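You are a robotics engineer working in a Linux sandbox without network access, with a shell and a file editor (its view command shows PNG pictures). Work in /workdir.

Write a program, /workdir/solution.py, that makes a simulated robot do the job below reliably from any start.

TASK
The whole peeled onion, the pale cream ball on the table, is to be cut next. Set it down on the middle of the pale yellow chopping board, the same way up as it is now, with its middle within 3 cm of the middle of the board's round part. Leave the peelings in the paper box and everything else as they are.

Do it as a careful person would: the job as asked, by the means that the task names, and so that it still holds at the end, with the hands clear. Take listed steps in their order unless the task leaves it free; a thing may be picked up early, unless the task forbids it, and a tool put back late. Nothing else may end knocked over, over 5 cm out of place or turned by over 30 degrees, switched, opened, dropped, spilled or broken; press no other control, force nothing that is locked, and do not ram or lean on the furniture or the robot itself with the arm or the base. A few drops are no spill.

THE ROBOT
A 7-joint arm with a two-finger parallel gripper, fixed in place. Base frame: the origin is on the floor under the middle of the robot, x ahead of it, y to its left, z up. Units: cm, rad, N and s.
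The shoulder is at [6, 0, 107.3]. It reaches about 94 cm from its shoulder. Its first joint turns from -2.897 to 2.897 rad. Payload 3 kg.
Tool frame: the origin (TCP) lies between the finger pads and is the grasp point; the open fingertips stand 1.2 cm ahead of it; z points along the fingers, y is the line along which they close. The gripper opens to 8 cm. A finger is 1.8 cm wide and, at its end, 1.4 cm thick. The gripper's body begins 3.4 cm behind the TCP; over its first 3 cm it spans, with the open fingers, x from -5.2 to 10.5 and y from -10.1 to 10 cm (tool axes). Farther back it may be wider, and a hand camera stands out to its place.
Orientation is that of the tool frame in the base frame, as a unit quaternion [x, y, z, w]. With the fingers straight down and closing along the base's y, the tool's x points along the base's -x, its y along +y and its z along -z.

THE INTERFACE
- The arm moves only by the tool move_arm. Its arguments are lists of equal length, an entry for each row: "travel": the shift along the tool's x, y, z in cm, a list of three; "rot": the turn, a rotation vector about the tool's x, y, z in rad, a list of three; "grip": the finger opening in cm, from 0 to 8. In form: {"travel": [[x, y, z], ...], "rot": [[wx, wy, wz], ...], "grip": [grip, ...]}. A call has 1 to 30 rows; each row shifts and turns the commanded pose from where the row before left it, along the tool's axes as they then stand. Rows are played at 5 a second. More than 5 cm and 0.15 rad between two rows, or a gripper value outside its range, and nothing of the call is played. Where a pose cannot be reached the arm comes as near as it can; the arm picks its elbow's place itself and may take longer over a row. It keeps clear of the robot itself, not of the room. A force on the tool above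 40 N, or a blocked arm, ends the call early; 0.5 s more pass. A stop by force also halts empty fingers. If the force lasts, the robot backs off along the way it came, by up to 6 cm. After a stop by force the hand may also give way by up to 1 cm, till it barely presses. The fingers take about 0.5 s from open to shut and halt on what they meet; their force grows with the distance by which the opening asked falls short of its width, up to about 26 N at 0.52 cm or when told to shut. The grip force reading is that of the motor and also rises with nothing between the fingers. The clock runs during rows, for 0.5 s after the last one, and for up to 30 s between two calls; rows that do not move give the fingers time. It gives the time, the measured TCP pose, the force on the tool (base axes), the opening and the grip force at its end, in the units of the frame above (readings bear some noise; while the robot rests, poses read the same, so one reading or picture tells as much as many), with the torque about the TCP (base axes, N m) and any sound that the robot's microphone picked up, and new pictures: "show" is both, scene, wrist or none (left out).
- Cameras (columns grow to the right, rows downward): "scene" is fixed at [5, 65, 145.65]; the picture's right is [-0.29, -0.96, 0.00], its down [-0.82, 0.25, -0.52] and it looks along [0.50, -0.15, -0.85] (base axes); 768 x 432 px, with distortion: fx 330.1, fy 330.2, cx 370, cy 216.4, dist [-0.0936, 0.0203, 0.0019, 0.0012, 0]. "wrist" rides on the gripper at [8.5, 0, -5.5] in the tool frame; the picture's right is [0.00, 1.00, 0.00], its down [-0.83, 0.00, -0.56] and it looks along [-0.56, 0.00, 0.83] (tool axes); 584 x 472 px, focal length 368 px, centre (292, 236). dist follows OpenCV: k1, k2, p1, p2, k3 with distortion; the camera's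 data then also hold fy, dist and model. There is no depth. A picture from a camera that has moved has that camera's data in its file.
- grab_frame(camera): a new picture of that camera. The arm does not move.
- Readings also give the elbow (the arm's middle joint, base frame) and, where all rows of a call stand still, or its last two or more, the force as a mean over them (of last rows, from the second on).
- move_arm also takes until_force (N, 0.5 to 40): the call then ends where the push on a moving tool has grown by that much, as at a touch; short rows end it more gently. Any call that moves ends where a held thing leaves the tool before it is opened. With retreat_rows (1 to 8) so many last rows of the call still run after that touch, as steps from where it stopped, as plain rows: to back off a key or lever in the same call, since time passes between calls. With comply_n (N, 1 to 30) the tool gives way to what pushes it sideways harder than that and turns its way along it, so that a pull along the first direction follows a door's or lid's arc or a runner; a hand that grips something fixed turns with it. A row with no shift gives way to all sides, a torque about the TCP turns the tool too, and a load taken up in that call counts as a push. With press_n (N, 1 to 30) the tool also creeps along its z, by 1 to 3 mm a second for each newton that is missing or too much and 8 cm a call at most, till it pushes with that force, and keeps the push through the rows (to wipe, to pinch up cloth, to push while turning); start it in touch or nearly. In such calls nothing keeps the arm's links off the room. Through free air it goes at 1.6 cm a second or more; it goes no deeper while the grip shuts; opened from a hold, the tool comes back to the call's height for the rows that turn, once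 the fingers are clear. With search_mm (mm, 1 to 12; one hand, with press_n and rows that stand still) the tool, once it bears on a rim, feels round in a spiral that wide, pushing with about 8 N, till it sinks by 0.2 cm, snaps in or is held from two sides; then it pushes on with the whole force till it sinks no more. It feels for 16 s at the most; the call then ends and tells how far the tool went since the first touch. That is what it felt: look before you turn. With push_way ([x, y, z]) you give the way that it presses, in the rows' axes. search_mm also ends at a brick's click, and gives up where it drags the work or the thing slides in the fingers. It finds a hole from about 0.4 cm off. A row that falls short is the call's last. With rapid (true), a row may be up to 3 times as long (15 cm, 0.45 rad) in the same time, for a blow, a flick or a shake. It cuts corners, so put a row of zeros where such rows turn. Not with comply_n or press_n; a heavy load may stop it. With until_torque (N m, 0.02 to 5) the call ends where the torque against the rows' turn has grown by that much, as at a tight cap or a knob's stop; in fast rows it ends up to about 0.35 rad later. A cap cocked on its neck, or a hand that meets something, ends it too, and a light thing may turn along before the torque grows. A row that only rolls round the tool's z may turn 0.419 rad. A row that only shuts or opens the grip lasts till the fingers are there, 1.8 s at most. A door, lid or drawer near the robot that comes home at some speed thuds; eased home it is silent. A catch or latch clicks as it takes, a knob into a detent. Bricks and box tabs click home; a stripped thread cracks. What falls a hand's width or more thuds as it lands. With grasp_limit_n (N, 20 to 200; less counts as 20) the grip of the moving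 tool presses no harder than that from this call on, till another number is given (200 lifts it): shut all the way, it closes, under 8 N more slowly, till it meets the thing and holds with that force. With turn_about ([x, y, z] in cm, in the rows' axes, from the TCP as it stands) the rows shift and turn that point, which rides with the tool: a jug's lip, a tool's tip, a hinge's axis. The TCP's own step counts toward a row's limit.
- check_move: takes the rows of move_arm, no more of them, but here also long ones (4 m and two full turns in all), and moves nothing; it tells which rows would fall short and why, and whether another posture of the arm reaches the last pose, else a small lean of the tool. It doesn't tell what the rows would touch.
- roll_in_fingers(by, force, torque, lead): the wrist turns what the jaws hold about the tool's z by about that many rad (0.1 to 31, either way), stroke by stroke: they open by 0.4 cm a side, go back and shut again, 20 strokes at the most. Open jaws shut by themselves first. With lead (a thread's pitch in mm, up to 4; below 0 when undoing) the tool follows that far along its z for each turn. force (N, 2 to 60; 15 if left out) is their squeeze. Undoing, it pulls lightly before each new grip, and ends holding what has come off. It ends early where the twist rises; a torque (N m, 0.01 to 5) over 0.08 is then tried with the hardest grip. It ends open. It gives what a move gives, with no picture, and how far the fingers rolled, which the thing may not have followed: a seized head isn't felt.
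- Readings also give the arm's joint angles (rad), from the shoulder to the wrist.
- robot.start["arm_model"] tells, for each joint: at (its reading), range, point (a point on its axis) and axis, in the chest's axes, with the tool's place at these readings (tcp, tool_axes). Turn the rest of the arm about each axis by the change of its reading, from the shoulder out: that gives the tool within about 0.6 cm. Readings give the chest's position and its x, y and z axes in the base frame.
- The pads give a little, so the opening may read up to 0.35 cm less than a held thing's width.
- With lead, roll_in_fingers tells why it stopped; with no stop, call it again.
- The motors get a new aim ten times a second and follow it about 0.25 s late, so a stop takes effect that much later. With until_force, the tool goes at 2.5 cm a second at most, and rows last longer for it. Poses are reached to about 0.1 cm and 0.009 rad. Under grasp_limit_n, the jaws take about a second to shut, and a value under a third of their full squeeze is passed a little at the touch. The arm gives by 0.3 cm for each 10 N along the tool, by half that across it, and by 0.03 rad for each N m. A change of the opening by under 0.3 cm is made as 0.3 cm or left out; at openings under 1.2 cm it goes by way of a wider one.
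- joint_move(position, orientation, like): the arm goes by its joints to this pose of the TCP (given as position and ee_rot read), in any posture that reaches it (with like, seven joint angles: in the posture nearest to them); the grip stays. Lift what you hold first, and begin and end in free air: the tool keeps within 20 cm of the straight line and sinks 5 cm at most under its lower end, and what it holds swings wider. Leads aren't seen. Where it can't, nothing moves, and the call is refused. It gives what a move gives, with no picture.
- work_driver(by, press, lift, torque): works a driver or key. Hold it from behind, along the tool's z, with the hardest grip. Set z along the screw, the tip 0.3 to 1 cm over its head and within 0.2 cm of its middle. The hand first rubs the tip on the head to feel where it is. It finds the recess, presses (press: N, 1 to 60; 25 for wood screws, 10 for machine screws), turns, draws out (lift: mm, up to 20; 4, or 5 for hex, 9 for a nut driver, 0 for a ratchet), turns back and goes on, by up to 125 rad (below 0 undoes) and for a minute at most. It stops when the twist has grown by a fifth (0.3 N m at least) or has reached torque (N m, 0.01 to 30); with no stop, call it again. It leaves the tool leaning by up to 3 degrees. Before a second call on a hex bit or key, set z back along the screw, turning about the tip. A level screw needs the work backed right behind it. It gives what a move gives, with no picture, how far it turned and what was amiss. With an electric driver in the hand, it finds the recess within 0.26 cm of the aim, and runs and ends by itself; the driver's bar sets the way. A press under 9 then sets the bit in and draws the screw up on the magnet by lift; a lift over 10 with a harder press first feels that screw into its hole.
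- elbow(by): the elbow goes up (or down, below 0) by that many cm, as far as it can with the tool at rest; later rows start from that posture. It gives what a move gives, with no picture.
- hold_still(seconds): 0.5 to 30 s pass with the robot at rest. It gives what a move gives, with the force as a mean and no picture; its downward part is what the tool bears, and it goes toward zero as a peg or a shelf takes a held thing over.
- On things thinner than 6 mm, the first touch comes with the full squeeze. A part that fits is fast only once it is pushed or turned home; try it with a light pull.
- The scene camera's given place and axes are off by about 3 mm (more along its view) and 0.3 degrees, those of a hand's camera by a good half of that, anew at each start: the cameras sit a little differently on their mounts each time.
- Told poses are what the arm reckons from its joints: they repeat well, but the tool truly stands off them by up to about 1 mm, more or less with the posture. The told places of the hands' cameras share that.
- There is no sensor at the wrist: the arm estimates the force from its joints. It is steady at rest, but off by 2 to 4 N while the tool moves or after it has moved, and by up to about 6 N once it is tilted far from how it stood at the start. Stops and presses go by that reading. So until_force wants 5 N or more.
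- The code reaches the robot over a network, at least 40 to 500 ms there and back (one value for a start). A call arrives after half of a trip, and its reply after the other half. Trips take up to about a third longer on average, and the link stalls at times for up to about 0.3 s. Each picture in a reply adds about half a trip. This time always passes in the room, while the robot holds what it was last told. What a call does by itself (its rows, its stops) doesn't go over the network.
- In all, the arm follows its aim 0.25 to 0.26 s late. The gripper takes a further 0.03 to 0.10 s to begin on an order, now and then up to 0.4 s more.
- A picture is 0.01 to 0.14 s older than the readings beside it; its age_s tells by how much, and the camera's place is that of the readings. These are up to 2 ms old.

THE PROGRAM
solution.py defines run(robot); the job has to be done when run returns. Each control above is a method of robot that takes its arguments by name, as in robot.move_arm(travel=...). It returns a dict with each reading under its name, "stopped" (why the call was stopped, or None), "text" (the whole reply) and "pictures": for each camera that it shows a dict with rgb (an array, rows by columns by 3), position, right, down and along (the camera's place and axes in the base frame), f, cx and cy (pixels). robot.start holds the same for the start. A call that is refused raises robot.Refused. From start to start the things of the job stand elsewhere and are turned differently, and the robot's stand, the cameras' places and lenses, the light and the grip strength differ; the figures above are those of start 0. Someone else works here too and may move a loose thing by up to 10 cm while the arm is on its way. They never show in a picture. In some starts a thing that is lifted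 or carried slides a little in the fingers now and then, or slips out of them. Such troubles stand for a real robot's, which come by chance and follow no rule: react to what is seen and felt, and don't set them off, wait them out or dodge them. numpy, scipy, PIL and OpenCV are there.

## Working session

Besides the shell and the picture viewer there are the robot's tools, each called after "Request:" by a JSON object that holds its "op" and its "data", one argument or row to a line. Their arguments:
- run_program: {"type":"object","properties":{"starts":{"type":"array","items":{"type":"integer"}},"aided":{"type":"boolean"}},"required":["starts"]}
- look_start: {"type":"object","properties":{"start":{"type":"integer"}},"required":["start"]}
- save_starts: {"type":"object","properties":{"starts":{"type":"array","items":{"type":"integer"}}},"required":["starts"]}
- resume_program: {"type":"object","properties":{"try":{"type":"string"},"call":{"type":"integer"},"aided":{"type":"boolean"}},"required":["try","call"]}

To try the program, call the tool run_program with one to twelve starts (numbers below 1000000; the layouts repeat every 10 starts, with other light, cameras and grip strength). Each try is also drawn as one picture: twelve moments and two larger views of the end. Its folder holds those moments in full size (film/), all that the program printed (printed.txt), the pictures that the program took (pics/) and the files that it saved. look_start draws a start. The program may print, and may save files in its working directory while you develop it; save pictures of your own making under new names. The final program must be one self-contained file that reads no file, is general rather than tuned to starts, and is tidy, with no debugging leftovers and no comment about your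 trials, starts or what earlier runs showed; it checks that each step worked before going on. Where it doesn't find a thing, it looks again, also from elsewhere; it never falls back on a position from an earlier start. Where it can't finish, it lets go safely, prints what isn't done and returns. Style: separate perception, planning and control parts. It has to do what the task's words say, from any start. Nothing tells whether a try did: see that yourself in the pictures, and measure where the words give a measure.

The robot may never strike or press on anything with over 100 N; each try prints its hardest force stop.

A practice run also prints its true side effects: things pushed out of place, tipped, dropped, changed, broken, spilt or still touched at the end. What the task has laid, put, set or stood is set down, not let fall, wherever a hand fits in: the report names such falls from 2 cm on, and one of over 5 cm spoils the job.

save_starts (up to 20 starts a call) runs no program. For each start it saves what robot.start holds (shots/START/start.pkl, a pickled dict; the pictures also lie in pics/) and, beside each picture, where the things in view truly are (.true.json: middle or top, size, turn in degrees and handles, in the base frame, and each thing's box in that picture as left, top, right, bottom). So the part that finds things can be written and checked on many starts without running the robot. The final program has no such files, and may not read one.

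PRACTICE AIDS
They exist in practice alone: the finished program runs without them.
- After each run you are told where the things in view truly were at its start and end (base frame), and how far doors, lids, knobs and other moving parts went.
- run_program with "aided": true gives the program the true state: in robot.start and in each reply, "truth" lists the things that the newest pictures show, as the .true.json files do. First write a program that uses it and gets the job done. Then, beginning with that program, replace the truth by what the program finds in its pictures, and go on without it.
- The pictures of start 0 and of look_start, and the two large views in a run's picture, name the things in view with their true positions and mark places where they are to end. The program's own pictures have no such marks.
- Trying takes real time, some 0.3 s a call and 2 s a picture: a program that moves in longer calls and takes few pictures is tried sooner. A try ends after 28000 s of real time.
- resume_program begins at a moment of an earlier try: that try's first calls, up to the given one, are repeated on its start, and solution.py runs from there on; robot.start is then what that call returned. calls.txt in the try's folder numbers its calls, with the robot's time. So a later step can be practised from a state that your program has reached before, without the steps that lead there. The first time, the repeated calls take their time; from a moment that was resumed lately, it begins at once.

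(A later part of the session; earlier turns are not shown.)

```bash
cd /workdir; cat dev/build.sh; sh dev/build.sh; wc solution.py; cat solution.py | sed -n 1,420p
```

```text
cd /workdir; cat dev/head.py dev/perc.py dev/rest.py > solution.py; for f in "$@"; do cat dev/$f.py >> solution.py; done; python3 -c "import solution"
 1016  5085 43654 solution.py
"""Set the peeled onion down, the same way up, on the middle of the chopping board.

Lengths are in cm, angles in rad, places in the robot's base frame.
The parts: perception (pictures to things), planning (things to tool poses),
control (tool poses to arm calls) and the job that ties them together.
"""
from copy import copy
from dataclasses import dataclass, replace
from itertools import chain

import cv2
import numpy as np
from scipy.optimize import least_squares
from scipy.spatial.transform import Rotation

UP = np.array([0.0, 0.0, 1.0])

# The robot.
SHOULDER = np.array([6.0, 0.0, 107.3])
ARM_REACH = 94.0
HAND_CAMERA = np.array([8.5, 0.0, -5.5])
JAWS_OPEN = 8.0
MAST = np.array([-18.0, 17.0, 0.0])     # the post on the corner of its stand

# Rough sizes of the things; the pictures refine them.
ONION_RADIUS = 3.6
ONION_FOOT = 3.0            # from its widest part down to the flat that it stands on
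ONION_FACE = 2.85           # and up to its cut face
BOARD_RADIUS = 8.4          # of the round part
BOARD_THICKNESS = 1.0
TABLE_HEIGHTS = np.arange(58.0, 88.0, 3.0)


# ---------------------------------------------------------------- perception

class View:
    """One picture with the camera that took it."""

    def __init__(self, picture):
        self.rgb = cv2.GaussianBlur(picture["rgb"].astype(np.float32), (0, 0), 0.8)
        self.origin = np.asarray(picture["position"], float)
        self.axes = np.array([picture["right"], picture["down"], picture["along"]], float)
        self.focal = np.array([picture["f"], picture.get("fy", picture["f"])])
        self.middle = np.array([picture["cx"], picture["cy"]])
        self.dist = np.asarray(picture.get("dist", np.zeros(5)), float)

    def project(self, points):
        """Pixels of base-frame points; NaN for those far outside the field of view."""
        local = (points - self.origin) @ self.axes.T
        ahead = local[..., 2] > 0.4 * np.linalg.norm(local, axis=-1)
        depth = np.where(ahead, local[..., 2], np.nan)
        x, y = local[..., 0] / depth, local[..., 1] / depth
        k1, k2, p1, p2, k3 = self.dist
        r2 = x * x + y * y
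        radial = 1 + r2 * (k1 + r2 * (k2 + r2 * k3))
        bent = np.stack([x * radial + 2 * p1 * x * y + p2 * (r2 + 2 * x * x),
                         y * radial + p1 * (r2 + 2 * y * y) + 2 * p2 * x * y], -1)
        return bent * self.focal + self.middle

    def rays(self, pixels):
        """Unit directions, in the base frame, through an (n, 2) array of pixels."""
        bent = ((pixels - self.middle) / self.focal).reshape(-1, 1, 2)
        flat = cv2.undistortPoints(bent, np.eye(3), self.dist).reshape(-1, 2)
        return unit(np.c_[flat, np.ones(len(flat))] @ self.axes)

    def colours(self, points):
        """Colours seen toward an (n, m, 3) array of points; NaN outside the picture."""
        pixels = np.nan_to_num(self.project(points), nan=-9.0).astype(np.float32)
        return cv2.remap(self.rgb, pixels[..., 0], pixels[..., 1], cv2.INTER_LINEAR,
                         borderMode=cv2.BORDER_CONSTANT, borderValue=(np.nan,) * 3)


@dataclass
class Onion:
    """An ellipsoid: mean radius, flattening along two level diagonals, and height ratio."""
    centre: np.ndarray
    radius: float = ONION_RADIUS
    oval: tuple = (0.0, 0.0)
    squat: float = 0.96
    support: float = 0.0        # least share of its outline that the pictures confirm
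    face: np.ndarray = None     # the way that its cut face points, if that was seen

    @property
    def shape(self):
        """The matrix that maps the unit sphere onto the onion."""
        a, b = self.oval
        return self.radius * np.array([[1 + a, b, 0], [b, 1 - a, 0], [0, 0, self.squat]])

    @property
    def long_axis(self):
        return 0.5 * np.arctan2(self.oval[1], self.oval[0])

    @property
    def tilt(self):
        return 0.0 if self.face is None else np.arccos(np.clip(self.face[2], -1.0, 1.0))

    def width(self, direction):
        return 2 * np.linalg.norm(self.shape @ direction)


def unit(vectors):
    return vectors / np.linalg.norm(vectors, axis=-1, keepdims=True)


def ramp(value, low, high):
    """0 at low, 1 at high, and 0 for NaN."""
    return np.nan_to_num(np.clip((value - low) / (high - low), 0.0, 1.0))


def colour_ratios(rgb):
    """Green over red and blue over green: these hold under changes of brightness."""
    return rgb[..., 1] / (rgb[..., 0] + 1), rgb[..., 2] / (rgb[..., 1] + 1)


def cream(rgb):
    green, blue = colour_ratios(rgb)
    return (ramp(green, 0.66, 0.82) * ramp(blue, 0.25, 0.4) * ramp(blue, 1.25, 1.12)
            * ramp(rgb[..., 1], 50, 90))


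def flesh(rgb):
    """Cream that is too pale for the board."""
    return cream(rgb) * ramp(colour_ratios(rgb)[1], 0.55, 0.75)


def yellow(rgb):
    green, blue = colour_ratios(rgb)
    return ramp(green, 0.68, 0.8) * ramp(blue, 0.92, 0.68) * ramp(rgb[..., 1], 50, 80)


def red(rgb):
    return colour_ratios(rgb)[0] < 0.62


def rings(directions, count):
    """For each unit direction, a ring of unit vectors square to it."""
    first = unit(np.cross(directions, [0.8, 0.6, 0.0]))
    second = np.cross(directions, first)
    angle = np.linspace(0, 2 * np.pi, count, endpoint=False)[:, None]
    return first[..., None, :] * np.cos(angle) + second[..., None, :] * np.sin(angle)


def onion_guesses(view, heights, count=6):
    """Places at the given heights where the picture shows a cream disc of the onion's size."""
    stride = 3
    rows, columns = np.nonzero(cream(view.rgb[::stride, ::stride]) > 0.7)
    if len(rows) == 0:
        return []
    rays = view.rays(stride * np.c_[columns, rows].astype(float))
    rays = rays[rays[:, 2] < -0.35]
    places, scores = [], []
    for height in heights:
        centres = view.origin + rays * ((height - view.origin[2]) / rays[:, 2:])
        centres = centres[np.linalg.norm(centres - SHOULDER, axis=1) < ARM_REACH]
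        _, spaced = np.unique(np.round(centres / 0.4), axis=0, return_index=True)
        centres = centres[spaced][:30000]
        if len(centres) == 0:
            continue
        ring = ONION_RADIUS * rings(unit(centres - view.origin), 20)
        inside = view.colours(centres[:, None] + 0.82 * ring)
        outside = view.colours(centres[:, None] + 1.18 * ring)
        core = view.colours(centres[:, None] + 0.35 * ring[:, ::2])
        edge = cream(inside) * ramp(np.linalg.norm(inside - outside, axis=-1), 10, 70)
        places.append(centres)
        scores.append(edge.mean(1) * flesh(core).mean(1))
    if not places:
        return []
    places, scores = np.concatenate(places), np.concatenate(scores)
    sights = unit(places - view.origin)
    guesses = []
    while len(guesses) < count and scores.max() > 0.25:
        best = places[np.argmax(scores)]
        guesses.append(Onion(best))
        apart = np.linalg.norm(sights - unit(best - view.origin), axis=1)
        scores[apart * np.linalg.norm(best - view.origin) < 0.6 * ONION_RADIUS] = 0.0
    return guesses


OUTLINE_POINTS = 72


def outline_spokes(view, onion):
    """Vectors from the onion's centre to its outline as this camera sees it."""
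    eye = np.linalg.solve(onion.shape, view.origin - onion.centre)
    distance = np.linalg.norm(eye)
    return rings(eye / distance, OUTLINE_POINTS) @ onion.shape / np.sqrt(1 - distance ** -2)


def outline_rays(view, onion, span):
    """Rays to the sharp edges within span (a share of the radius) of the expected outline.

    Also returns how many of the outline's points lie in the picture.
    """
    spokes = outline_spokes(view, onion)
    pixel = np.linalg.norm(view.origin - onion.centre) / onion.radius / view.focal[0]
    narrow, wide = 4, 12
    steps = int(2 * span / pixel) + wide + 1
    scales = 1 + 0.5 * pixel * np.arange(-steps, steps + 1)
    profile = view.colours(onion.centre + spokes[:, None] * scales[:, None])
    middle = np.arange(wide, len(scales) - wide)

    def jumps(outward):
        change = profile[:, middle - narrow] - profile[:, middle + outward]
        return np.nan_to_num(np.linalg.norm(change, axis=-1))

    jump, scales = jumps(narrow), scales[middle]
    crest = (jump > 16) & (jump >= np.roll(jump, 1, 1)) & (jump >= np.roll(jump, -1, 1))
    crest &= jump > 0.7 * jumps(wide)           # glare on the table fades out softly
    crest[:, [0, -1]] = False
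    closeness = np.exp(-((scales - 1) / span) ** 2)
    inside, outside = profile[:, middle - narrow], profile[:, middle + narrow]
    green = colour_ratios(inside)[0]
    pale = np.maximum(ramp(green, 0.48, 0.64), ramp(green - colour_ratios(outside)[0], 0.1, 0.25))
    outermost = 1 - 0.6 * flesh(outside)        # rather than the rim of the cut face
    strength = crest * jump / (jump + 40) * closeness * pale * outermost
    near = np.abs(np.arange(len(scales)) - strength.argmax(1)[:, None]) <= narrow
    weight = near * np.clip(jump - 0.6 * (jump * near).max(1, keepdims=True), 1e-6, None)
    scale = (weight * scales).sum(1) / weight.sum(1)
    in_picture = np.isfinite(profile[:, steps, 0])
    found = in_picture & (strength.max(1) > 0.05)
    edges = onion.centre + spokes[found] * scale[found, None]
    return unit(edges - view.origin), in_picture.sum()


def outline_misses(view, onion, rays):
    """By how much each ray passes outside the onion."""
    inverse = np.linalg.inv(onion.shape)
    eye = inverse @ (view.origin - onion.centre)
    return onion.radius * (np.linalg.norm(np.cross(unit(rays @ inverse), eye), axis=1) - 1)


def fit_onion(views, guess, height_slack=5.0, size_slack=0.2, shape_slack=0.08):
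    """Fit the ellipsoid to its outline in the views; the slacks say how far it may leave guess."""
    def build(p):
        return Onion(p[:3], p[3], (p[4], p[5]), p[6])

    prior = np.r_[guess.centre, guess.radius, guess.oval, guess.squat]
    slack = np.array([5.0, 5.0, height_slack, size_slack, shape_slack, shape_slack,
                      shape_slack / 4])
    onion, params = guess, prior
    for span in (0.25, 0.15, 0.08):
        seen = [outline_rays(view, onion, span) for view in views]

        def residuals(p):
            model = build(p)
            misses = np.concatenate([outline_misses(view, model, rays)
                                     for view, (rays, _) in zip(views, seen)])
            robust = np.sign(misses) * np.sqrt(np.log1p((misses / (0.8 * span + 0.04)) ** 2))
            return np.r_[robust, (p - prior) / slack]

        params = least_squares(residuals, params, x_scale=slack, max_nfev=25).x
        onion = build(params)
        if min(np.linalg.norm(view.origin - onion.centre) for view in views) < 2 * onion.radius:
            return replace(guess, support=0.0)
    onion.support = min(np.sum(np.abs(outline_misses(view, onion, rays)) < 0.17)
                        / max(in_picture, 0.7 * OUTLINE_POINTS)
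                        for view, (rays, in_picture) in zip(views, seen))
    return onion


def best_fit(views, guess, shifts, *slacks):
    """The best-supported of the fits that begin at guess shifted in these ways."""
    fits = [fit_onion(views, replace(guess, centre=guess.centre + shift), *slacks)
            for shift in shifts]
    return max(fits, key=lambda fit: fit.support)


def find_onions(view, heights, height_slack):
    """Onions that one picture shows at about these heights, the likeliest first."""
    fits = []
    for guess in onion_guesses(view, heights):
        nearer = np.outer([0.0, 0.07, 0.14], view.origin - guess.centre)
        fits.append(best_fit([view], guess, nearer, height_slack, 0.06, 0.03))
    fits = [fit for fit in fits if fit.support > 0.5 and abs(fit.radius - ONION_RADIUS) < 0.35]
    return sorted(fits, key=lambda fit: -fit.support)


def find_core(view, onion):
    """The way from the onion's centre to the yellow core in its cut face, and its contrast."""
    sight = unit(view.origin - onion.centre)
    across, down = rings(sight, 4)[:2]
    u, v = np.meshgrid(*[np.linspace(-1, 1, 61)] * 2)
    facing = u * u + v * v < 0.92
    u, v = u[facing, None], v[facing, None]
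    ways = u * across + v * down + np.sqrt(1 - u * u - v * v) * sight
    spots = onion.centre + ONION_FACE * ways
    ring = rings(ways, 12)
    core = view.colours(spots[:, None] + 0.15 * ring).mean(1)
    face = view.colours(spots[:, None] + 1.0 * ring)
    whiter = colour_ratios(face)[1] - colour_ratios(core)[1][:, None]
    bluer = (face[..., 2] - core[:, None, 2]) / (face[..., 1] + 1)
    contrast = np.nan_to_num(np.minimum(whiter, bluer).min(1)) * ~red(face).any(1)
    return ways[np.argmax(contrast)], contrast.max()


def find_face(views, onion):
    """The way that the onion's cut face points, or None if no view shows its core."""
    way, contrast = max((find_core(view, onion) for view in views), key=lambda core: core[1])
    return way if contrast > 0.09 else None


def slide_in_hand(before, now, onion, way):
    """How far the held onion has moved along way between two hand pictures; None if unclear.

    onion and way are given as they stood in the first of the two.
    """
    view = copy(before)
    view.rgb = now.rgb
    slides, scores = np.arange(-0.4, 2.8, 0.1), []
    for slide in slides:
        slid = replace(onion, centre=onion.centre + slide * way)
        spokes = outline_spokes(view, slid)
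        spokes = spokes[unit(spokes) @ way > 0.3]
        colours = view.colours(slid.centre + spokes[:, None] * np.linspace(0.95, 1.05, 7)[:, None])
        jump = np.linalg.norm(colours[:, 2:] - colours[:, :-2], axis=-1).max(1)
        scores.append(ramp(jump, 8, 30).mean() if len(spokes) else 0.0)
    scores = np.array(scores)
    return slides[scores > 0.9 * scores.max()].mean() if scores.max() > 0.55 else None


@dataclass
class Board:
    """The round part of the chopping board."""
    centre: np.ndarray
    radius: float
    seen: float                 # share of that disc which the picture shows as yellow


def find_board(view, around, within, radius=None, hidden=None):
    """The free-standing disc that covers most yellow and least bare table in a hand picture.

    It is sought at the height of around, and within that distance of it.
    hidden is an onion whose outline is left out of the picture.
    """
    cell = 0.25
    extent = within + 1.6 * BOARD_RADIUS
    steps = np.arange(-extent, extent + cell, cell)
    x, y = np.meshgrid(steps, steps)
    plane = around + np.stack([x, y, np.zeros_like(x)], -1)
    colours = view.colours(plane)
    if hidden is not None:
        gap = np.cross(unit(plane - view.origin), hidden.centre - view.origin)
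        colours[np.linalg.norm(gap, axis=-1) < hidden.radius + 0.6] = np.nan
    wood, table = yellow(colours), red(colours)

    def total(values, inner, outer):
        span = np.arange(-int(outer / cell), int(outer / cell) + 1) * cell
        gap = np.hypot(*np.meshgrid(span, span))
        kernel = ((gap >= inner) & (gap <= outer)).astype(np.float32)
        sums = cv2.filter2D(values.astype(np.float32), -1, kernel,
                            borderType=cv2.BORDER_CONSTANT)
        return sums, kernel.sum()

    beyond, area = total(wood, 1.3 * BOARD_RADIUS, 1.6 * BOARD_RADIUS)
    allowed = (beyond < 0.2 * area) & (np.hypot(x, y) <= within)
    allowed &= np.linalg.norm(plane - SHOULDER, axis=-1) < ARM_REACH + 10
    best, best_score = None, 0.0
    for size in [radius] if radius else BOARD_RADIUS + np.arange(-1.5, 1.6, cell):
        score = allowed * total(1.1 * wood - 3.0 * table - 0.1, 0.0, size)[0]
        centre = plane[np.unravel_index(np.argmax(score), score.shape)]
        covered = np.linalg.norm(plane - centre, axis=-1) <= size
        if score.max() > best_score and table[covered].mean() < 0.06:
            best, best_score = Board(centre, size, wood[covered].mean()), score.max()
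    return best


def camera_side_error(view):
    """How far the hand camera sits right of its told place, from the open fingers' symmetry."""
    rows, width, slide = slice(330, 440), 120, 30
    slope = cv2.Sobel(np.log(view.rgb[rows] + 20), cv2.CV_32F, 1, 0)
    edges = np.minimum(np.linalg.norm(slope, axis=-1), 1.5)
    left = edges[:, 50:50 + width].copy()
    mirrored = edges[:, ::-1][:, 50 - slide:50 + width + slide].copy()
    match = cv2.matchTemplate(mirrored, left, cv2.TM_CCOEFF_NORMED)[0]
    if match.max() < 0.4:
        return None
    pixels = (np.argmax(match) - slide) / 2
    return pixels * np.linalg.norm(HAND_CAMERA) / view.focal[0]


# ------------------------------------------------------------------ planning

WRIST_BEHIND = 20.7         # from the TCP back along the tool to the wrist
WRIST_ASIDE = 8.8           # and from the tool's axis in toward the arm
WRIST_REACH = 69.5          # from the shoulder, with the elbow still a little bent
MID_TURN = 0.8              # the heading, from straight outward, that centres the last joint
MOST_TURN = 2.6             # either way from there
MOST_LEAN = 0.35            # more would bring the gripper's body down to the table,
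MOST_PITCH = 0.8            # unless the hand camera is on the high side
LOOK_PITCH = 0.3            # brings the spot right under the hand camera into its picture
HOVER = 6.0
CARRY_CLEARANCE = 1.4

# Joint angles that lead from behind the mast: away from it, upright, round, and down in front.
ROUND_THE_MAST = [
    [1.15, -0.70, 1.25, 1.80, 0.70, 1.20, 1.70],
    [1.50, -0.55, 1.25, 1.30, 0.40, 1.40, 1.60],
    [1.60, -0.40, 1.10, 0.75, 0.20, 1.60, 1.50],
    [1.60, -0.45, 0.30, 0.70, 0.00, 1.60, 1.30],
    [0.80, -0.20, 0.00, 0.75, 0.00, 1.60, 0.80],
    [0.70, -0.20, 0.00, 1.50, 0.00, 1.40, 0.70],
    [0.70, -0.20, 0.00, 2.30, 0.00, 0.93, 0.70],
]


@dataclass
class Pose:
    """The TCP's place, the heading that the hand camera faces, and a tilt from straight down."""
    position: np.ndarray
    heading: float
    tilt: np.ndarray

    @property
    def rotation(self):
        return Rotation.from_rotvec(self.tilt) * Rotation.from_euler("yz", [np.pi, self.heading])

    @property
    def pointing(self):
        return self.rotation.apply([0.0, 0.0, 1.0])
```

```bash
cd /workdir; sed -n 420,1016p solution.py; awk 'length>100' solution.py | wc -l; grep -n "truth\|trace\|open(" solution.py
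```

```text
    @property
    def closing(self):
        return self.rotation.apply([0.0, 1.0, 0.0])

    def at(self, position):
        return replace(self, position=np.asarray(position, float))

    def shifted(self, shift):
        return self.at(self.position + shift)

    def toward(self, other, share):
        return Pose(self.position + share * (other.position - self.position),
                    self.heading + share * (other.heading - self.heading),
                    self.tilt + share * (other.tilt - self.tilt))


class Skeleton:
    """The arm's joint axes and tool, as the robot tells them at the start."""

    def __init__(self, start):
        model = start["arm_model"]
        chest, axes = np.array(start["chest position"]), np.array(start["chest axes"])
        self.angles = np.array(model["at"])
        self.points = chest + np.array(model["point"]) @ axes
        self.axes = unit(np.array(model["axis"]) @ axes)
        self.tcp = chest + np.array(model["tcp"]) @ axes
        self.tool = Rotation.from_quat(start["ee_rot"])

    @property
    def behind_mast(self):
        """Whether the mast stands in the forearm's way toward the front."""
        ahead = unit(self.axes[4] * [1.0, 1.0, 0.0])
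        to_mast = MAST - self.points[4]
        return to_mast @ np.cross(UP, ahead) < 8.0 and to_mast @ ahead > -35.0

    def tool_at(self, angles):
        """The tool's place and rotation at these joint angles."""
        tcp, tool = self.tcp, self.tool
        for point, axis, change in list(zip(self.points, self.axes, angles - self.angles))[::-1]:
            turn = Rotation.from_rotvec(change * axis)
            tcp, tool = point + turn.apply(tcp - point), turn * tool
        return tcp, tool


def level(heading):
    return np.array([np.cos(heading), np.sin(heading), 0.0])


def bearing(place):
    return np.arctan2(place[1] - SHOULDER[1], place[0] - SHOULDER[0])


def level_gap(one, other):
    return np.linalg.norm((one - other)[:2])


def nearest_angle(angle, wanted, period):
    return angle + period * np.round((wanted - angle) / period)


def pitched(position, heading, pitch):
    """A pose that is tilted about the closing line, with the hand camera on the high side."""
    return Pose(position, heading, pitch * np.cross(UP, level(heading)))


def overreach(pose):
    """By how much the pose lies beyond the arm's easy reach."""
    hand = pose.position - WRIST_BEHIND * pose.pointing - SHOULDER
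    along = hand @ pose.pointing
    across = np.linalg.norm(hand - along * pose.pointing) - WRIST_ASIDE
    return max(np.hypot(along, across) - WRIST_REACH, 0.0)


def within_reach(pose):
    """The pose, shifted away from the robot or toward it as far as it takes to reach it."""
    outward = level(bearing(pose.position))
    pose = pose.shifted(max(38.0 - level_gap(pose.position, SHOULDER), 0.0) * outward)
    while overreach(pose) > 0 and level_gap(pose.position, SHOULDER) > 38.0:
        pose = pose.shifted(-0.5 * outward)
    return pose


def look_pose(target, distance, slant, turn):
    """The pose from which the hand camera sees target at this slant, facing turn off outward."""
    heading = bearing(target) + turn
    hand = pitched(target, heading, LOOK_PITCH)
    eye = target + distance * (np.cos(slant) * UP - np.sin(slant) * level(heading))
    return hand.at(eye - hand.rotation.apply(HAND_CAMERA))


def look_turn(target, distance, variant):
    """A turn for looking at target that keeps the pose in reach; variant changes the choice."""
    turns = np.roll([MID_TURN, 2 * MID_TURN, 3 * MID_TURN], -variant)
    return min(turns, key=lambda turn: overreach(look_pose(target, distance, 0.0, turn)))


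def high_pose(spot, turn):
    """A wide view of a spot, with the hand well above what stands there."""
    return look_pose(spot, 36.0, 0.3, turn)


def search_poses(around):
    """High views of the table round a place."""
    outward = level(bearing(around))
    aside = np.cross(UP, outward)
    shifts = [0.0, 15 * outward, 20 * aside, -10 * outward, -20 * aside]
    return [high_pose(around + shift, MID_TURN) for shift in shifts]


def survey_poses(hand, height):
    """High views all round the robot's front, there and back, beginning near the hand."""
    bearings = np.linspace(-1.75, 1.75, 9)
    foot = np.r_[SHOULDER[:2], height]
    loop = [high_pose(foot + 54.0 * level(angle), MID_TURN) for angle in bearings]
    loop += [high_pose(foot + 64.0 * level(angle), 2 * MID_TURN) for angle in bearings[::-1]]
    first = np.argmin(np.abs(bearings - bearing(hand.position)))
    return loop[first:] + loop[:first]


def least_lean(places):
    """The smallest outward tilt of the hand with which it reaches all the places."""
    farthest = max(places, key=lambda place: level_gap(place, SHOULDER))
    axis = np.cross(level(bearing(farthest)), UP)
    for lean in np.linspace(0.0, MOST_LEAN, 15):
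        if not any(overreach(Pose(place, 0.0, lean * axis)) for place in places):
            break
    return lean * axis


def plan_transfer(onion, goal):
    """The grasp across a standing onion's narrow way, and no turns: it stays as it stands."""
    middle = (bearing(onion.centre) + bearing(goal)) / 2 + MID_TURN
    hand = Pose(onion.centre, nearest_angle(onion.long_axis, middle, np.pi),
                least_lean([onion.centre, goal]))
    return hand.shifted(-(0.1 + np.linalg.norm(hand.tilt)) * hand.pointing), []


def plan_righting(onion, goal):
    """The grasp of a tipped onion, and the turns of the hand that bring its cut face up again.

    The hand camera goes on the side of the cut face, so pitching that side up rights the onion.
    The hand first swings round to where that pitch points the fingers away from the robot.
    """
    tilt = least_lean([onion.centre])
    away = -Rotation.from_rotvec(-tilt).apply(onion.face)
    middle = bearing(onion.centre) + MID_TURN
    turn = nearest_angle(np.arctan2(away[1], away[0]) - middle, 0.0, 2 * np.pi)
    hand = Pose(onion.centre, middle + np.clip(turn, -MOST_TURN, MOST_TURN), tilt)
    swung = replace(hand, heading=min(bearing(onion.centre), bearing(goal)) + 2.9)
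    wanted = min(np.arccos(np.clip(-hand.pointing @ onion.face, -1.0, 1.0)), MOST_PITCH)
    righted = min((pitched(goal, swung.heading, pitch)
                   for pitch in np.linspace(wanted, MOST_PITCH, 15)), key=overreach)
    return hand.shifted(-0.6 * hand.pointing), [swung, righted]


def carry_stops(start, board):
    """Where to check the hold on the way to the board's middle: often, across its edge."""
    way = start - board.centre
    distance = level_gap(start, board.centre)
    gaps = board.radius + np.array([18.0, 6.5, 4.0, 1.5, -1.5])
    stops = [board.centre + way * gap / distance for gap in gaps if gap < distance - 0.5]
    return stops + [board.centre]


# ------------------------------------------------------------------- control

class Setback(Exception):
    """A step did not work out; the job looks again and goes on from what it sees."""


class Arm:
    """Moves, grips and pictures, in the base frame."""

    ROWS_PER_SECOND = 5
    MOST_ROWS = 30
    TURN_PER_ROW = 0.13

    def __init__(self, robot):
        self.robot = robot
        self.state = robot.start
        self.skeleton = Skeleton(robot.start)
        self.grip = JAWS_OPEN
        self.side_errors = []

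    @property
    def pose(self):
        position = np.array(self.state["position"], float)
        rotation = Rotation.from_quat(self.state["ee_rot"])
        tilt = Rotation.align_vectors([rotation.apply(UP)], [-UP])[0]
        facing = (tilt.inv() * rotation).apply([-1.0, 0.0, 0.0])
        heading = nearest_angle(np.arctan2(facing[1], facing[0]),
                                bearing(position) - self.state["joint angles"][6], 2 * np.pi)
        return Pose(position, heading, tilt.as_rotvec())

    @property
    def opening(self):
        return self.state["opening"]

    @property
    def holding(self):
        """Whether something keeps the jaws from the opening that they were told."""
        return self.opening > self.grip + 0.3

    def _play(self, travel, rot, **options):
        try:
            self.state = self.robot.move_arm(travel=travel, rot=rot,
                                             grip=[self.grip] * len(travel), **options)
        except self.robot.Refused as refusal:
            raise Setback(f"a move was refused ({refusal})") from refusal
        return self.state["stopped"]

    def _follow(self, goal, speed, ease, **options):
        """Go straight to goal; returns why the arm stopped on the way, if it did."""
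        start = self.pose
        turn = abs(goal.heading - start.heading) + np.linalg.norm(goal.tilt - start.tilt)
        length = np.linalg.norm(goal.position - start.position)
        count = int(max(length * self.ROWS_PER_SECOND / speed, turn / self.TURN_PER_ROW)) + 1
        steps = np.convolve(np.ones(count), np.ones(3 if ease else 1))
        path = [start] + [start.toward(goal, share) for share in np.cumsum(steps) / steps.sum()]
        travel = [a.rotation.inv().apply(b.position - a.position).tolist()
                  for a, b in zip(path, path[1:])]
        rot = [(a.rotation.inv() * b.rotation).as_rotvec().tolist()
               for a, b in zip(path, path[1:])]
        for first in range(0, len(travel), self.MOST_ROWS):
            rows = slice(first, first + self.MOST_ROWS)
            stopped = self._play(travel[rows], rot[rows], **options)
            if stopped:
                return stopped
        return None

    def move(self, goal, speed=16.0, tolerance=0.5):
        """A move through free air, which has to arrive."""
        for _ in range(2):
            stopped = self._follow(goal, speed, ease=True)
            if stopped:
                raise Setback(f"the arm {stopped}")
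            if np.linalg.norm(self.pose.position - goal.position) <= tolerance:
                return
        raise Setback("the arm fell short of a pose")

    def take_posture(self, angles):
        """Go by the joints, on a way that keeps clear of the robot; tells whether it arrived."""
        tcp, tool = self.skeleton.tool_at(angles)
        try:
            self.state = self.robot.joint_move(position=tcp.tolist(),
                                               orientation=tool.as_quat().tolist(), like=angles)
        except self.robot.Refused:
            return False
        if self.state["stopped"]:
            raise Setback(f"the arm {self.state['stopped']}")
        return np.abs(np.subtract(self.state["joint angles"], angles)).max() < 0.5

    def feel(self, goal, force=6.0):
        """A slow move that ends at a touch; tells whether it did."""
        return bool(self._follow(goal, 2.5, ease=False, until_force=force))

        self.grip = float(opening)
        still = [[0.0, 0.0, 0.0]] * 3
        self._play(still, still)

    def look(self, camera="wrist"):
        view = View(self.robot.grab_frame(camera=camera)["pictures"][camera])
        if camera == "wrist":
            error = camera_side_error(view) if self.grip == JAWS_OPEN else None
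            if error is not None:
                self.side_errors.append(error)
            if self.side_errors:
                view.origin = view.origin + np.median(self.side_errors) * view.axes[0]
        return view


# ----------------------------------------------------------------------- job

@dataclass
class Hold:
    """Hand, onion, hand picture and opening as they were when the jaws had shut."""
    hand: Pose
    onion: Onion
    view: View
    opening: float
    slide: float = 0.0          # how far the onion has since moved toward the fingertips

    def offset(self, hand):
        """From the TCP to the onion's centre, with the hand turned like this."""
        turn = hand.rotation * self.hand.rotation.inv()
        return turn.apply(self.onion.centre - self.hand.position) + self.slide * hand.pointing


class Job:
    """Look, pick, carry and set down, until a look shows the onion in its place."""

    ROUNDS = 14
    CLOSE_ENOUGH = 1.2
    TIPPED = 0.3
    ONION_DISTANCE = 23.0
    BOARD_DISTANCE = 31.0

    def __init__(self, robot):
        self.arm = Arm(robot)
        self.behind_mast = self.arm.skeleton.behind_mast
        self.table = None           # height of the table top, once measured
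        self.face_was_up = False
        self.onion = None           # where it was last seen or held
        self.board = None
        self.hold = None            # while the onion is firmly held
        self.setbacks = 0

    def do(self):
        """Returns what is left undone, or None."""
        undone = None
        for rounds_left in reversed(range(self.ROUNDS + 1)):
            try:
                self.locate_onion()
                self.locate_board()
                undone = self.what_is_amiss()
                if undone is None or rounds_left == 0:
                    break
                self.carry(self.pick())
                self.set_down(self.board.centre[2])
            except Setback as setback:
                undone = f"the onion is not confirmed on the board, as {setback}"
                print(f"Setback: {setback}.")
                self.setbacks += 1
                self.let_go()
        return undone

    def what_is_amiss(self):
        offset = level_gap(self.onion.centre, self.board.centre)
        if self.is_tipped():
            return "the onion is not the same way up as it was"
        if offset > self.CLOSE_ENOUGH:
            return f"the onion is {offset:.1f} cm from the board's middle"
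        self.see_onion_again()
        print(f"The onion stands {offset:.1f} cm from the board's middle.")
        if self.onion.face is None:
            print("Its cut face could not be made out, so its way up is not confirmed.")
        return None

    def is_tipped(self):
        return self.face_was_up and self.onion.tilt > self.TIPPED

    # Looking.

    def go_look(self, pose):
        if self.behind_mast:
            self.come_round_mast()
        self.rise()
        self.arm.move(within_reach(pose), tolerance=np.inf)
        return self.arm.look()

    def come_round_mast(self):
        """Only the last posture has to be reached: the robot refuses any way that is not clear."""
        for angles in ROUND_THE_MAST:
            self.behind_mast = not self.arm.take_posture(angles)
        if self.behind_mast:
            raise Setback("the arm found no way round its mast")

    def rise(self):
        """Draw the open hand back until it is clear of what stands on the table."""
        if self.table is not None:
            pose = self.arm.pose
            missing = self.table + 2 * ONION_FOOT + HOVER - pose.position[2]
            if missing > 1.0:
                clear = pose.shifted(missing * pose.pointing / pose.pointing[2])
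                self.arm.move(clear, speed=8.0, tolerance=2.0)

    def onion_sightings(self):
        """Places where the onion may be: where it last was, then what high views show."""
        if self.onion is not None:
            yield self.onion
        for pose in chain(self.hinted_poses(), self.wider_poses()):
            yield from self.likely_onions(self.go_look(pose))

    @property
    def search_height(self):
        return (TABLE_HEIGHTS.mean() if self.table is None else self.table) + ONION_FOOT

    def hinted_poses(self):
        """High views of the places where the scene camera shows something like the onion."""
        for rough in self.likely_onions(self.arm.look("scene")):
            spot = np.r_[rough.centre[:2], max(rough.centre[2], self.search_height)]
            yield high_pose(spot, look_turn(spot, self.ONION_DISTANCE, self.setbacks))

    def wider_poses(self):
        """High views round the onion's last place, then of all that the arm reaches."""
        if self.onion is not None:
            yield from search_poses(self.onion.centre)
        yield from survey_poses(self.arm.pose, self.search_height)

    def likely_onions(self, view):
        if self.table is None:
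            onions = find_onions(view, TABLE_HEIGHTS + ONION_FOOT, 5.0)
        else:
            onions = find_onions(view, [self.table + ONION_FOOT + BOARD_THICKNESS / 2], 0.5)
        return [onion for onion in onions if onion.support > 0.7][:2]

    def locate_onion(self):
        for sighting in self.onion_sightings():
            onion = self.measure_onion(sighting)
            if onion is not None:
                self.onion = onion
                if self.table is None:
                    self.table = onion.centre[2] - ONION_FOOT
                    self.face_was_up = onion.tilt < self.TIPPED
                return
        raise Setback("the onion is not to be seen")

    def measure_onion(self, sighting):
        """Bring the hand camera straight above a sighting and measure it, if it is the onion."""
        for _ in range(3):
            turn = look_turn(sighting.centre, self.ONION_DISTANCE, self.setbacks)
            top_view = self.go_look(look_pose(sighting.centre, self.ONION_DISTANCE, 0.0, turn))
            found = find_onions(top_view, sighting.centre[2] + np.array([-2.5, 0.0, 2.5]), 2.0)
            if not found or found[0].support < 0.7:
                return None
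            sighting = found[0]
            if level_gap(sighting.centre, top_view.origin) < 3.0:
                return self.size_up(sighting, top_view, turn)
        return None

    def size_up(self, sighting, top_view, turn):
        """Its outline from above; its height and cut face from as many sides as it takes."""
        views, solids = [top_view], []
        for slant, side in [(0.5, turn), (0.7, 3.2), (0.7, 1.7), (0.7, 0.1), (0.7, -1.4)]:
            views.append(self.go_look(look_pose(sighting.centre, self.ONION_DISTANCE, slant, side)))
            solids.append(best_fit([top_view, views[-1]], sighting, np.outer([0, -1.5, 1.5], UP)))
            if solids[-1].support < 0.35:
                return None
            solid = max(solids, key=lambda fit: fit.support)
            onion = fit_onion([top_view], solid, height_slack=0.001)
            onion.face = find_face(views, onion)
            if solid.support > 0.75 and onion.face is not None:
                break
        fits = solid.support > 0.5 and onion.support > 0.7 and self.is_plausible(onion)
        return onion if fits else None

    def is_plausible(self, onion):
        if abs(onion.radius - ONION_RADIUS) > 0.4:
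            return False
        return self.table is None or -1.0 < onion.centre[2] - ONION_FOOT - self.table < 2.5

    def board_sightings(self):
        """Places where the board may be: where it last was, then what ever wider views show."""
        yield self.board
        for view in chain([self.arm.look()], map(self.go_look, self.wider_poses())):
            yield find_board(view, np.r_[view.origin[:2], self.table + BOARD_THICKNESS], 42.0)

    def locate_board(self):
        """Follow up each sighting until a view from above shows the board in its middle."""
        for rough in self.board_sightings():
            for _ in range(3):
                if rough is None or rough.seen < 0.2:
                    break
                turn = look_turn(rough.centre, self.BOARD_DISTANCE, self.setbacks)
                view = self.go_look(look_pose(rough.centre, self.BOARD_DISTANCE, 0.25, turn))
                board = find_board(view, rough.centre, 15.0)
                if board and board.seen > 0.5 and level_gap(board.centre, rough.centre) < 4.0:
                    self.board = board
                    return
                rough = board
        raise Setback("the board is not to be seen")

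    def refit_onion(self, view):
        """The known onion, fitted afresh to a picture from close by."""
        return fit_onion([view], self.onion, height_slack=0.001, size_slack=0.02, shape_slack=0.003)

    def see_onion_again(self):
        """Take a new hand picture, which has to show the onion where it was."""
        seen = self.refit_onion(self.arm.look())
        if seen.support < 0.5 or level_gap(seen.centre, self.onion.centre) > 1.0:
            raise Setback("the onion is no longer where it was")
        return seen

    # Handling.

    def pick(self):
        """Take hold of the onion; returns the turns that the hand is to make with it."""
        arm = self.arm
        plan = plan_righting if self.is_tipped() else plan_transfer
        grasp, turns = plan(self.onion, self.board.centre + ONION_FOOT * UP)
        width = self.onion.width(grasp.closing)
        if width > JAWS_OPEN - 0.2:
            raise Setback("the onion looks too wide for the jaws")
        grasp = self.line_up(grasp)
        arm.feel(grasp)
        if np.linalg.norm(arm.pose.position - grasp.position) > 0.6:
            raise Setback("the fingers did not get round the onion")
        self.see_onion_again()
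        arm.set_grip(width - 1.2)
        if not arm.holding:
            raise Setback("the jaws closed on nothing")
        view = arm.look()
        self.hold = Hold(arm.pose, self.refit_onion(view), view, arm.opening)
        return turns

    def line_up(self, grasp):
        """Hover over the onion until two looks in a row show it at rest between the jaws."""
        closing = grasp.closing * [1.0, 1.0, 0.0]
        before = None
        for _ in range(4):
            self.arm.move(grasp.shifted(-HOVER * grasp.pointing), speed=12.0, tolerance=0.3)
            seen = self.see_onion_again()
            if before is not None and level_gap(seen.centre, before.centre) < 0.15:
                return grasp
            shift = closing * ((seen.centre - self.onion.centre) @ closing)
            self.onion = replace(self.onion, centre=self.onion.centre + shift)
            grasp, before = grasp.shifted(shift), seen
        raise Setback("the onion does not come to rest")

    def carry(self, turns):
        """Lift the onion clear of the board, turn it as planned and bring it over the middle."""
        start = self.hold.onion.centre
        height = max(self.board.centre[2] + ONION_FOOT, start[2]) + CARRY_CLEARANCE
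        for hand in [self.hold.hand] + turns:
            self.carry_leg(hand, np.r_[start[:2], height])
        for _ in range(3):
            for stop in carry_stops(self.onion.centre, self.board):
                self.carry_leg(hand, np.r_[stop[:2], height])
            if self.board_is_below():
                return
        raise Setback("the board does not stay in place")

    def carry_leg(self, hand, centre):
        """Bring the onion's centre to a place, with the hand turned like this."""
        try:
            self.arm.move(hand.at(centre - self.hold.offset(hand)), speed=5.0, tolerance=1.0)
        finally:
            self.check_hold()

    def check_hold(self):
        """Note where the onion is now, and give up the hold if the jaws or the picture deny it."""
        arm, hold = self.arm, self.hold
        self.onion = replace(self.onion, centre=arm.pose.position + hold.offset(arm.pose))
        narrower = hold.opening - arm.opening
        slide = slide_in_hand(hold.view, arm.look(), hold.onion, hold.hand.pointing)
        out_of_place = narrower > 0.03 if slide is None else slide > 1.2
        if narrower > 0.12 or out_of_place:
            self.hold = None
            raise Setback("the onion slipped in the fingers")
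        if slide is not None:
            hold.slide = max(slide, 0.0)

    def board_is_below(self):
        """Check the board's place past the held onion, and take note if it has changed."""
        board = find_board(self.arm.look(), self.board.centre, 11.0, self.board.radius, self.onion)
        if board is None or board.seen < 0.1:
            raise Setback("the board is no longer where it was")
        if level_gap(board.centre, self.board.centre) < 2.5:
            return True
        self.board = board
        return False

    def set_down(self, surface):
        """Lower the onion until the surface bears it, and only then open the jaws."""
        arm = self.arm
        start = arm.pose
        standing = surface + ONION_FOOT - self.hold.offset(start)[2]
        lowest = start.at(np.r_[start.position[:2], standing - 1.5])
        touch = np.inf
        for _ in range(4):
            if not arm.feel(lowest) and arm.holding:
                raise Setback("the onion did not touch down")
            before, touch = touch, arm.pose.position[2]
            if not arm.holding or touch < standing + 0.6 or before - touch < 0.3:
                break
        self.onion = replace(self.onion, centre=np.r_[self.onion.centre[:2], surface + ONION_FOOT])
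        self.release()

    def release(self):
        self.hold = None
        if self.arm.grip < JAWS_OPEN:
            self.arm.set_grip(JAWS_OPEN)
        self.rise()

    def let_go(self):
        """Put a firmly held onion back, lower a slipping one where it is, and clear the hand."""
        arm = self.arm
        try:
            if self.hold is not None:
                origin = self.hold.onion.centre
                self.carry_leg(arm.pose, np.r_[origin[:2], self.onion.centre[2]])
                self.set_down(origin[2] - ONION_FOOT)
        except Setback as setback:
            print(f"Setback: {setback}.")
        try:
            if arm.holding:
                arm.feel(arm.pose.shifted(-4.0 * UP))
            self.release()
        except Setback as setback:
            print(f"Setback: {setback}.")


def run(robot):
    undone = Job(robot).do()
    print(f"Not done: {undone}." if undone else "Done.")
0
```

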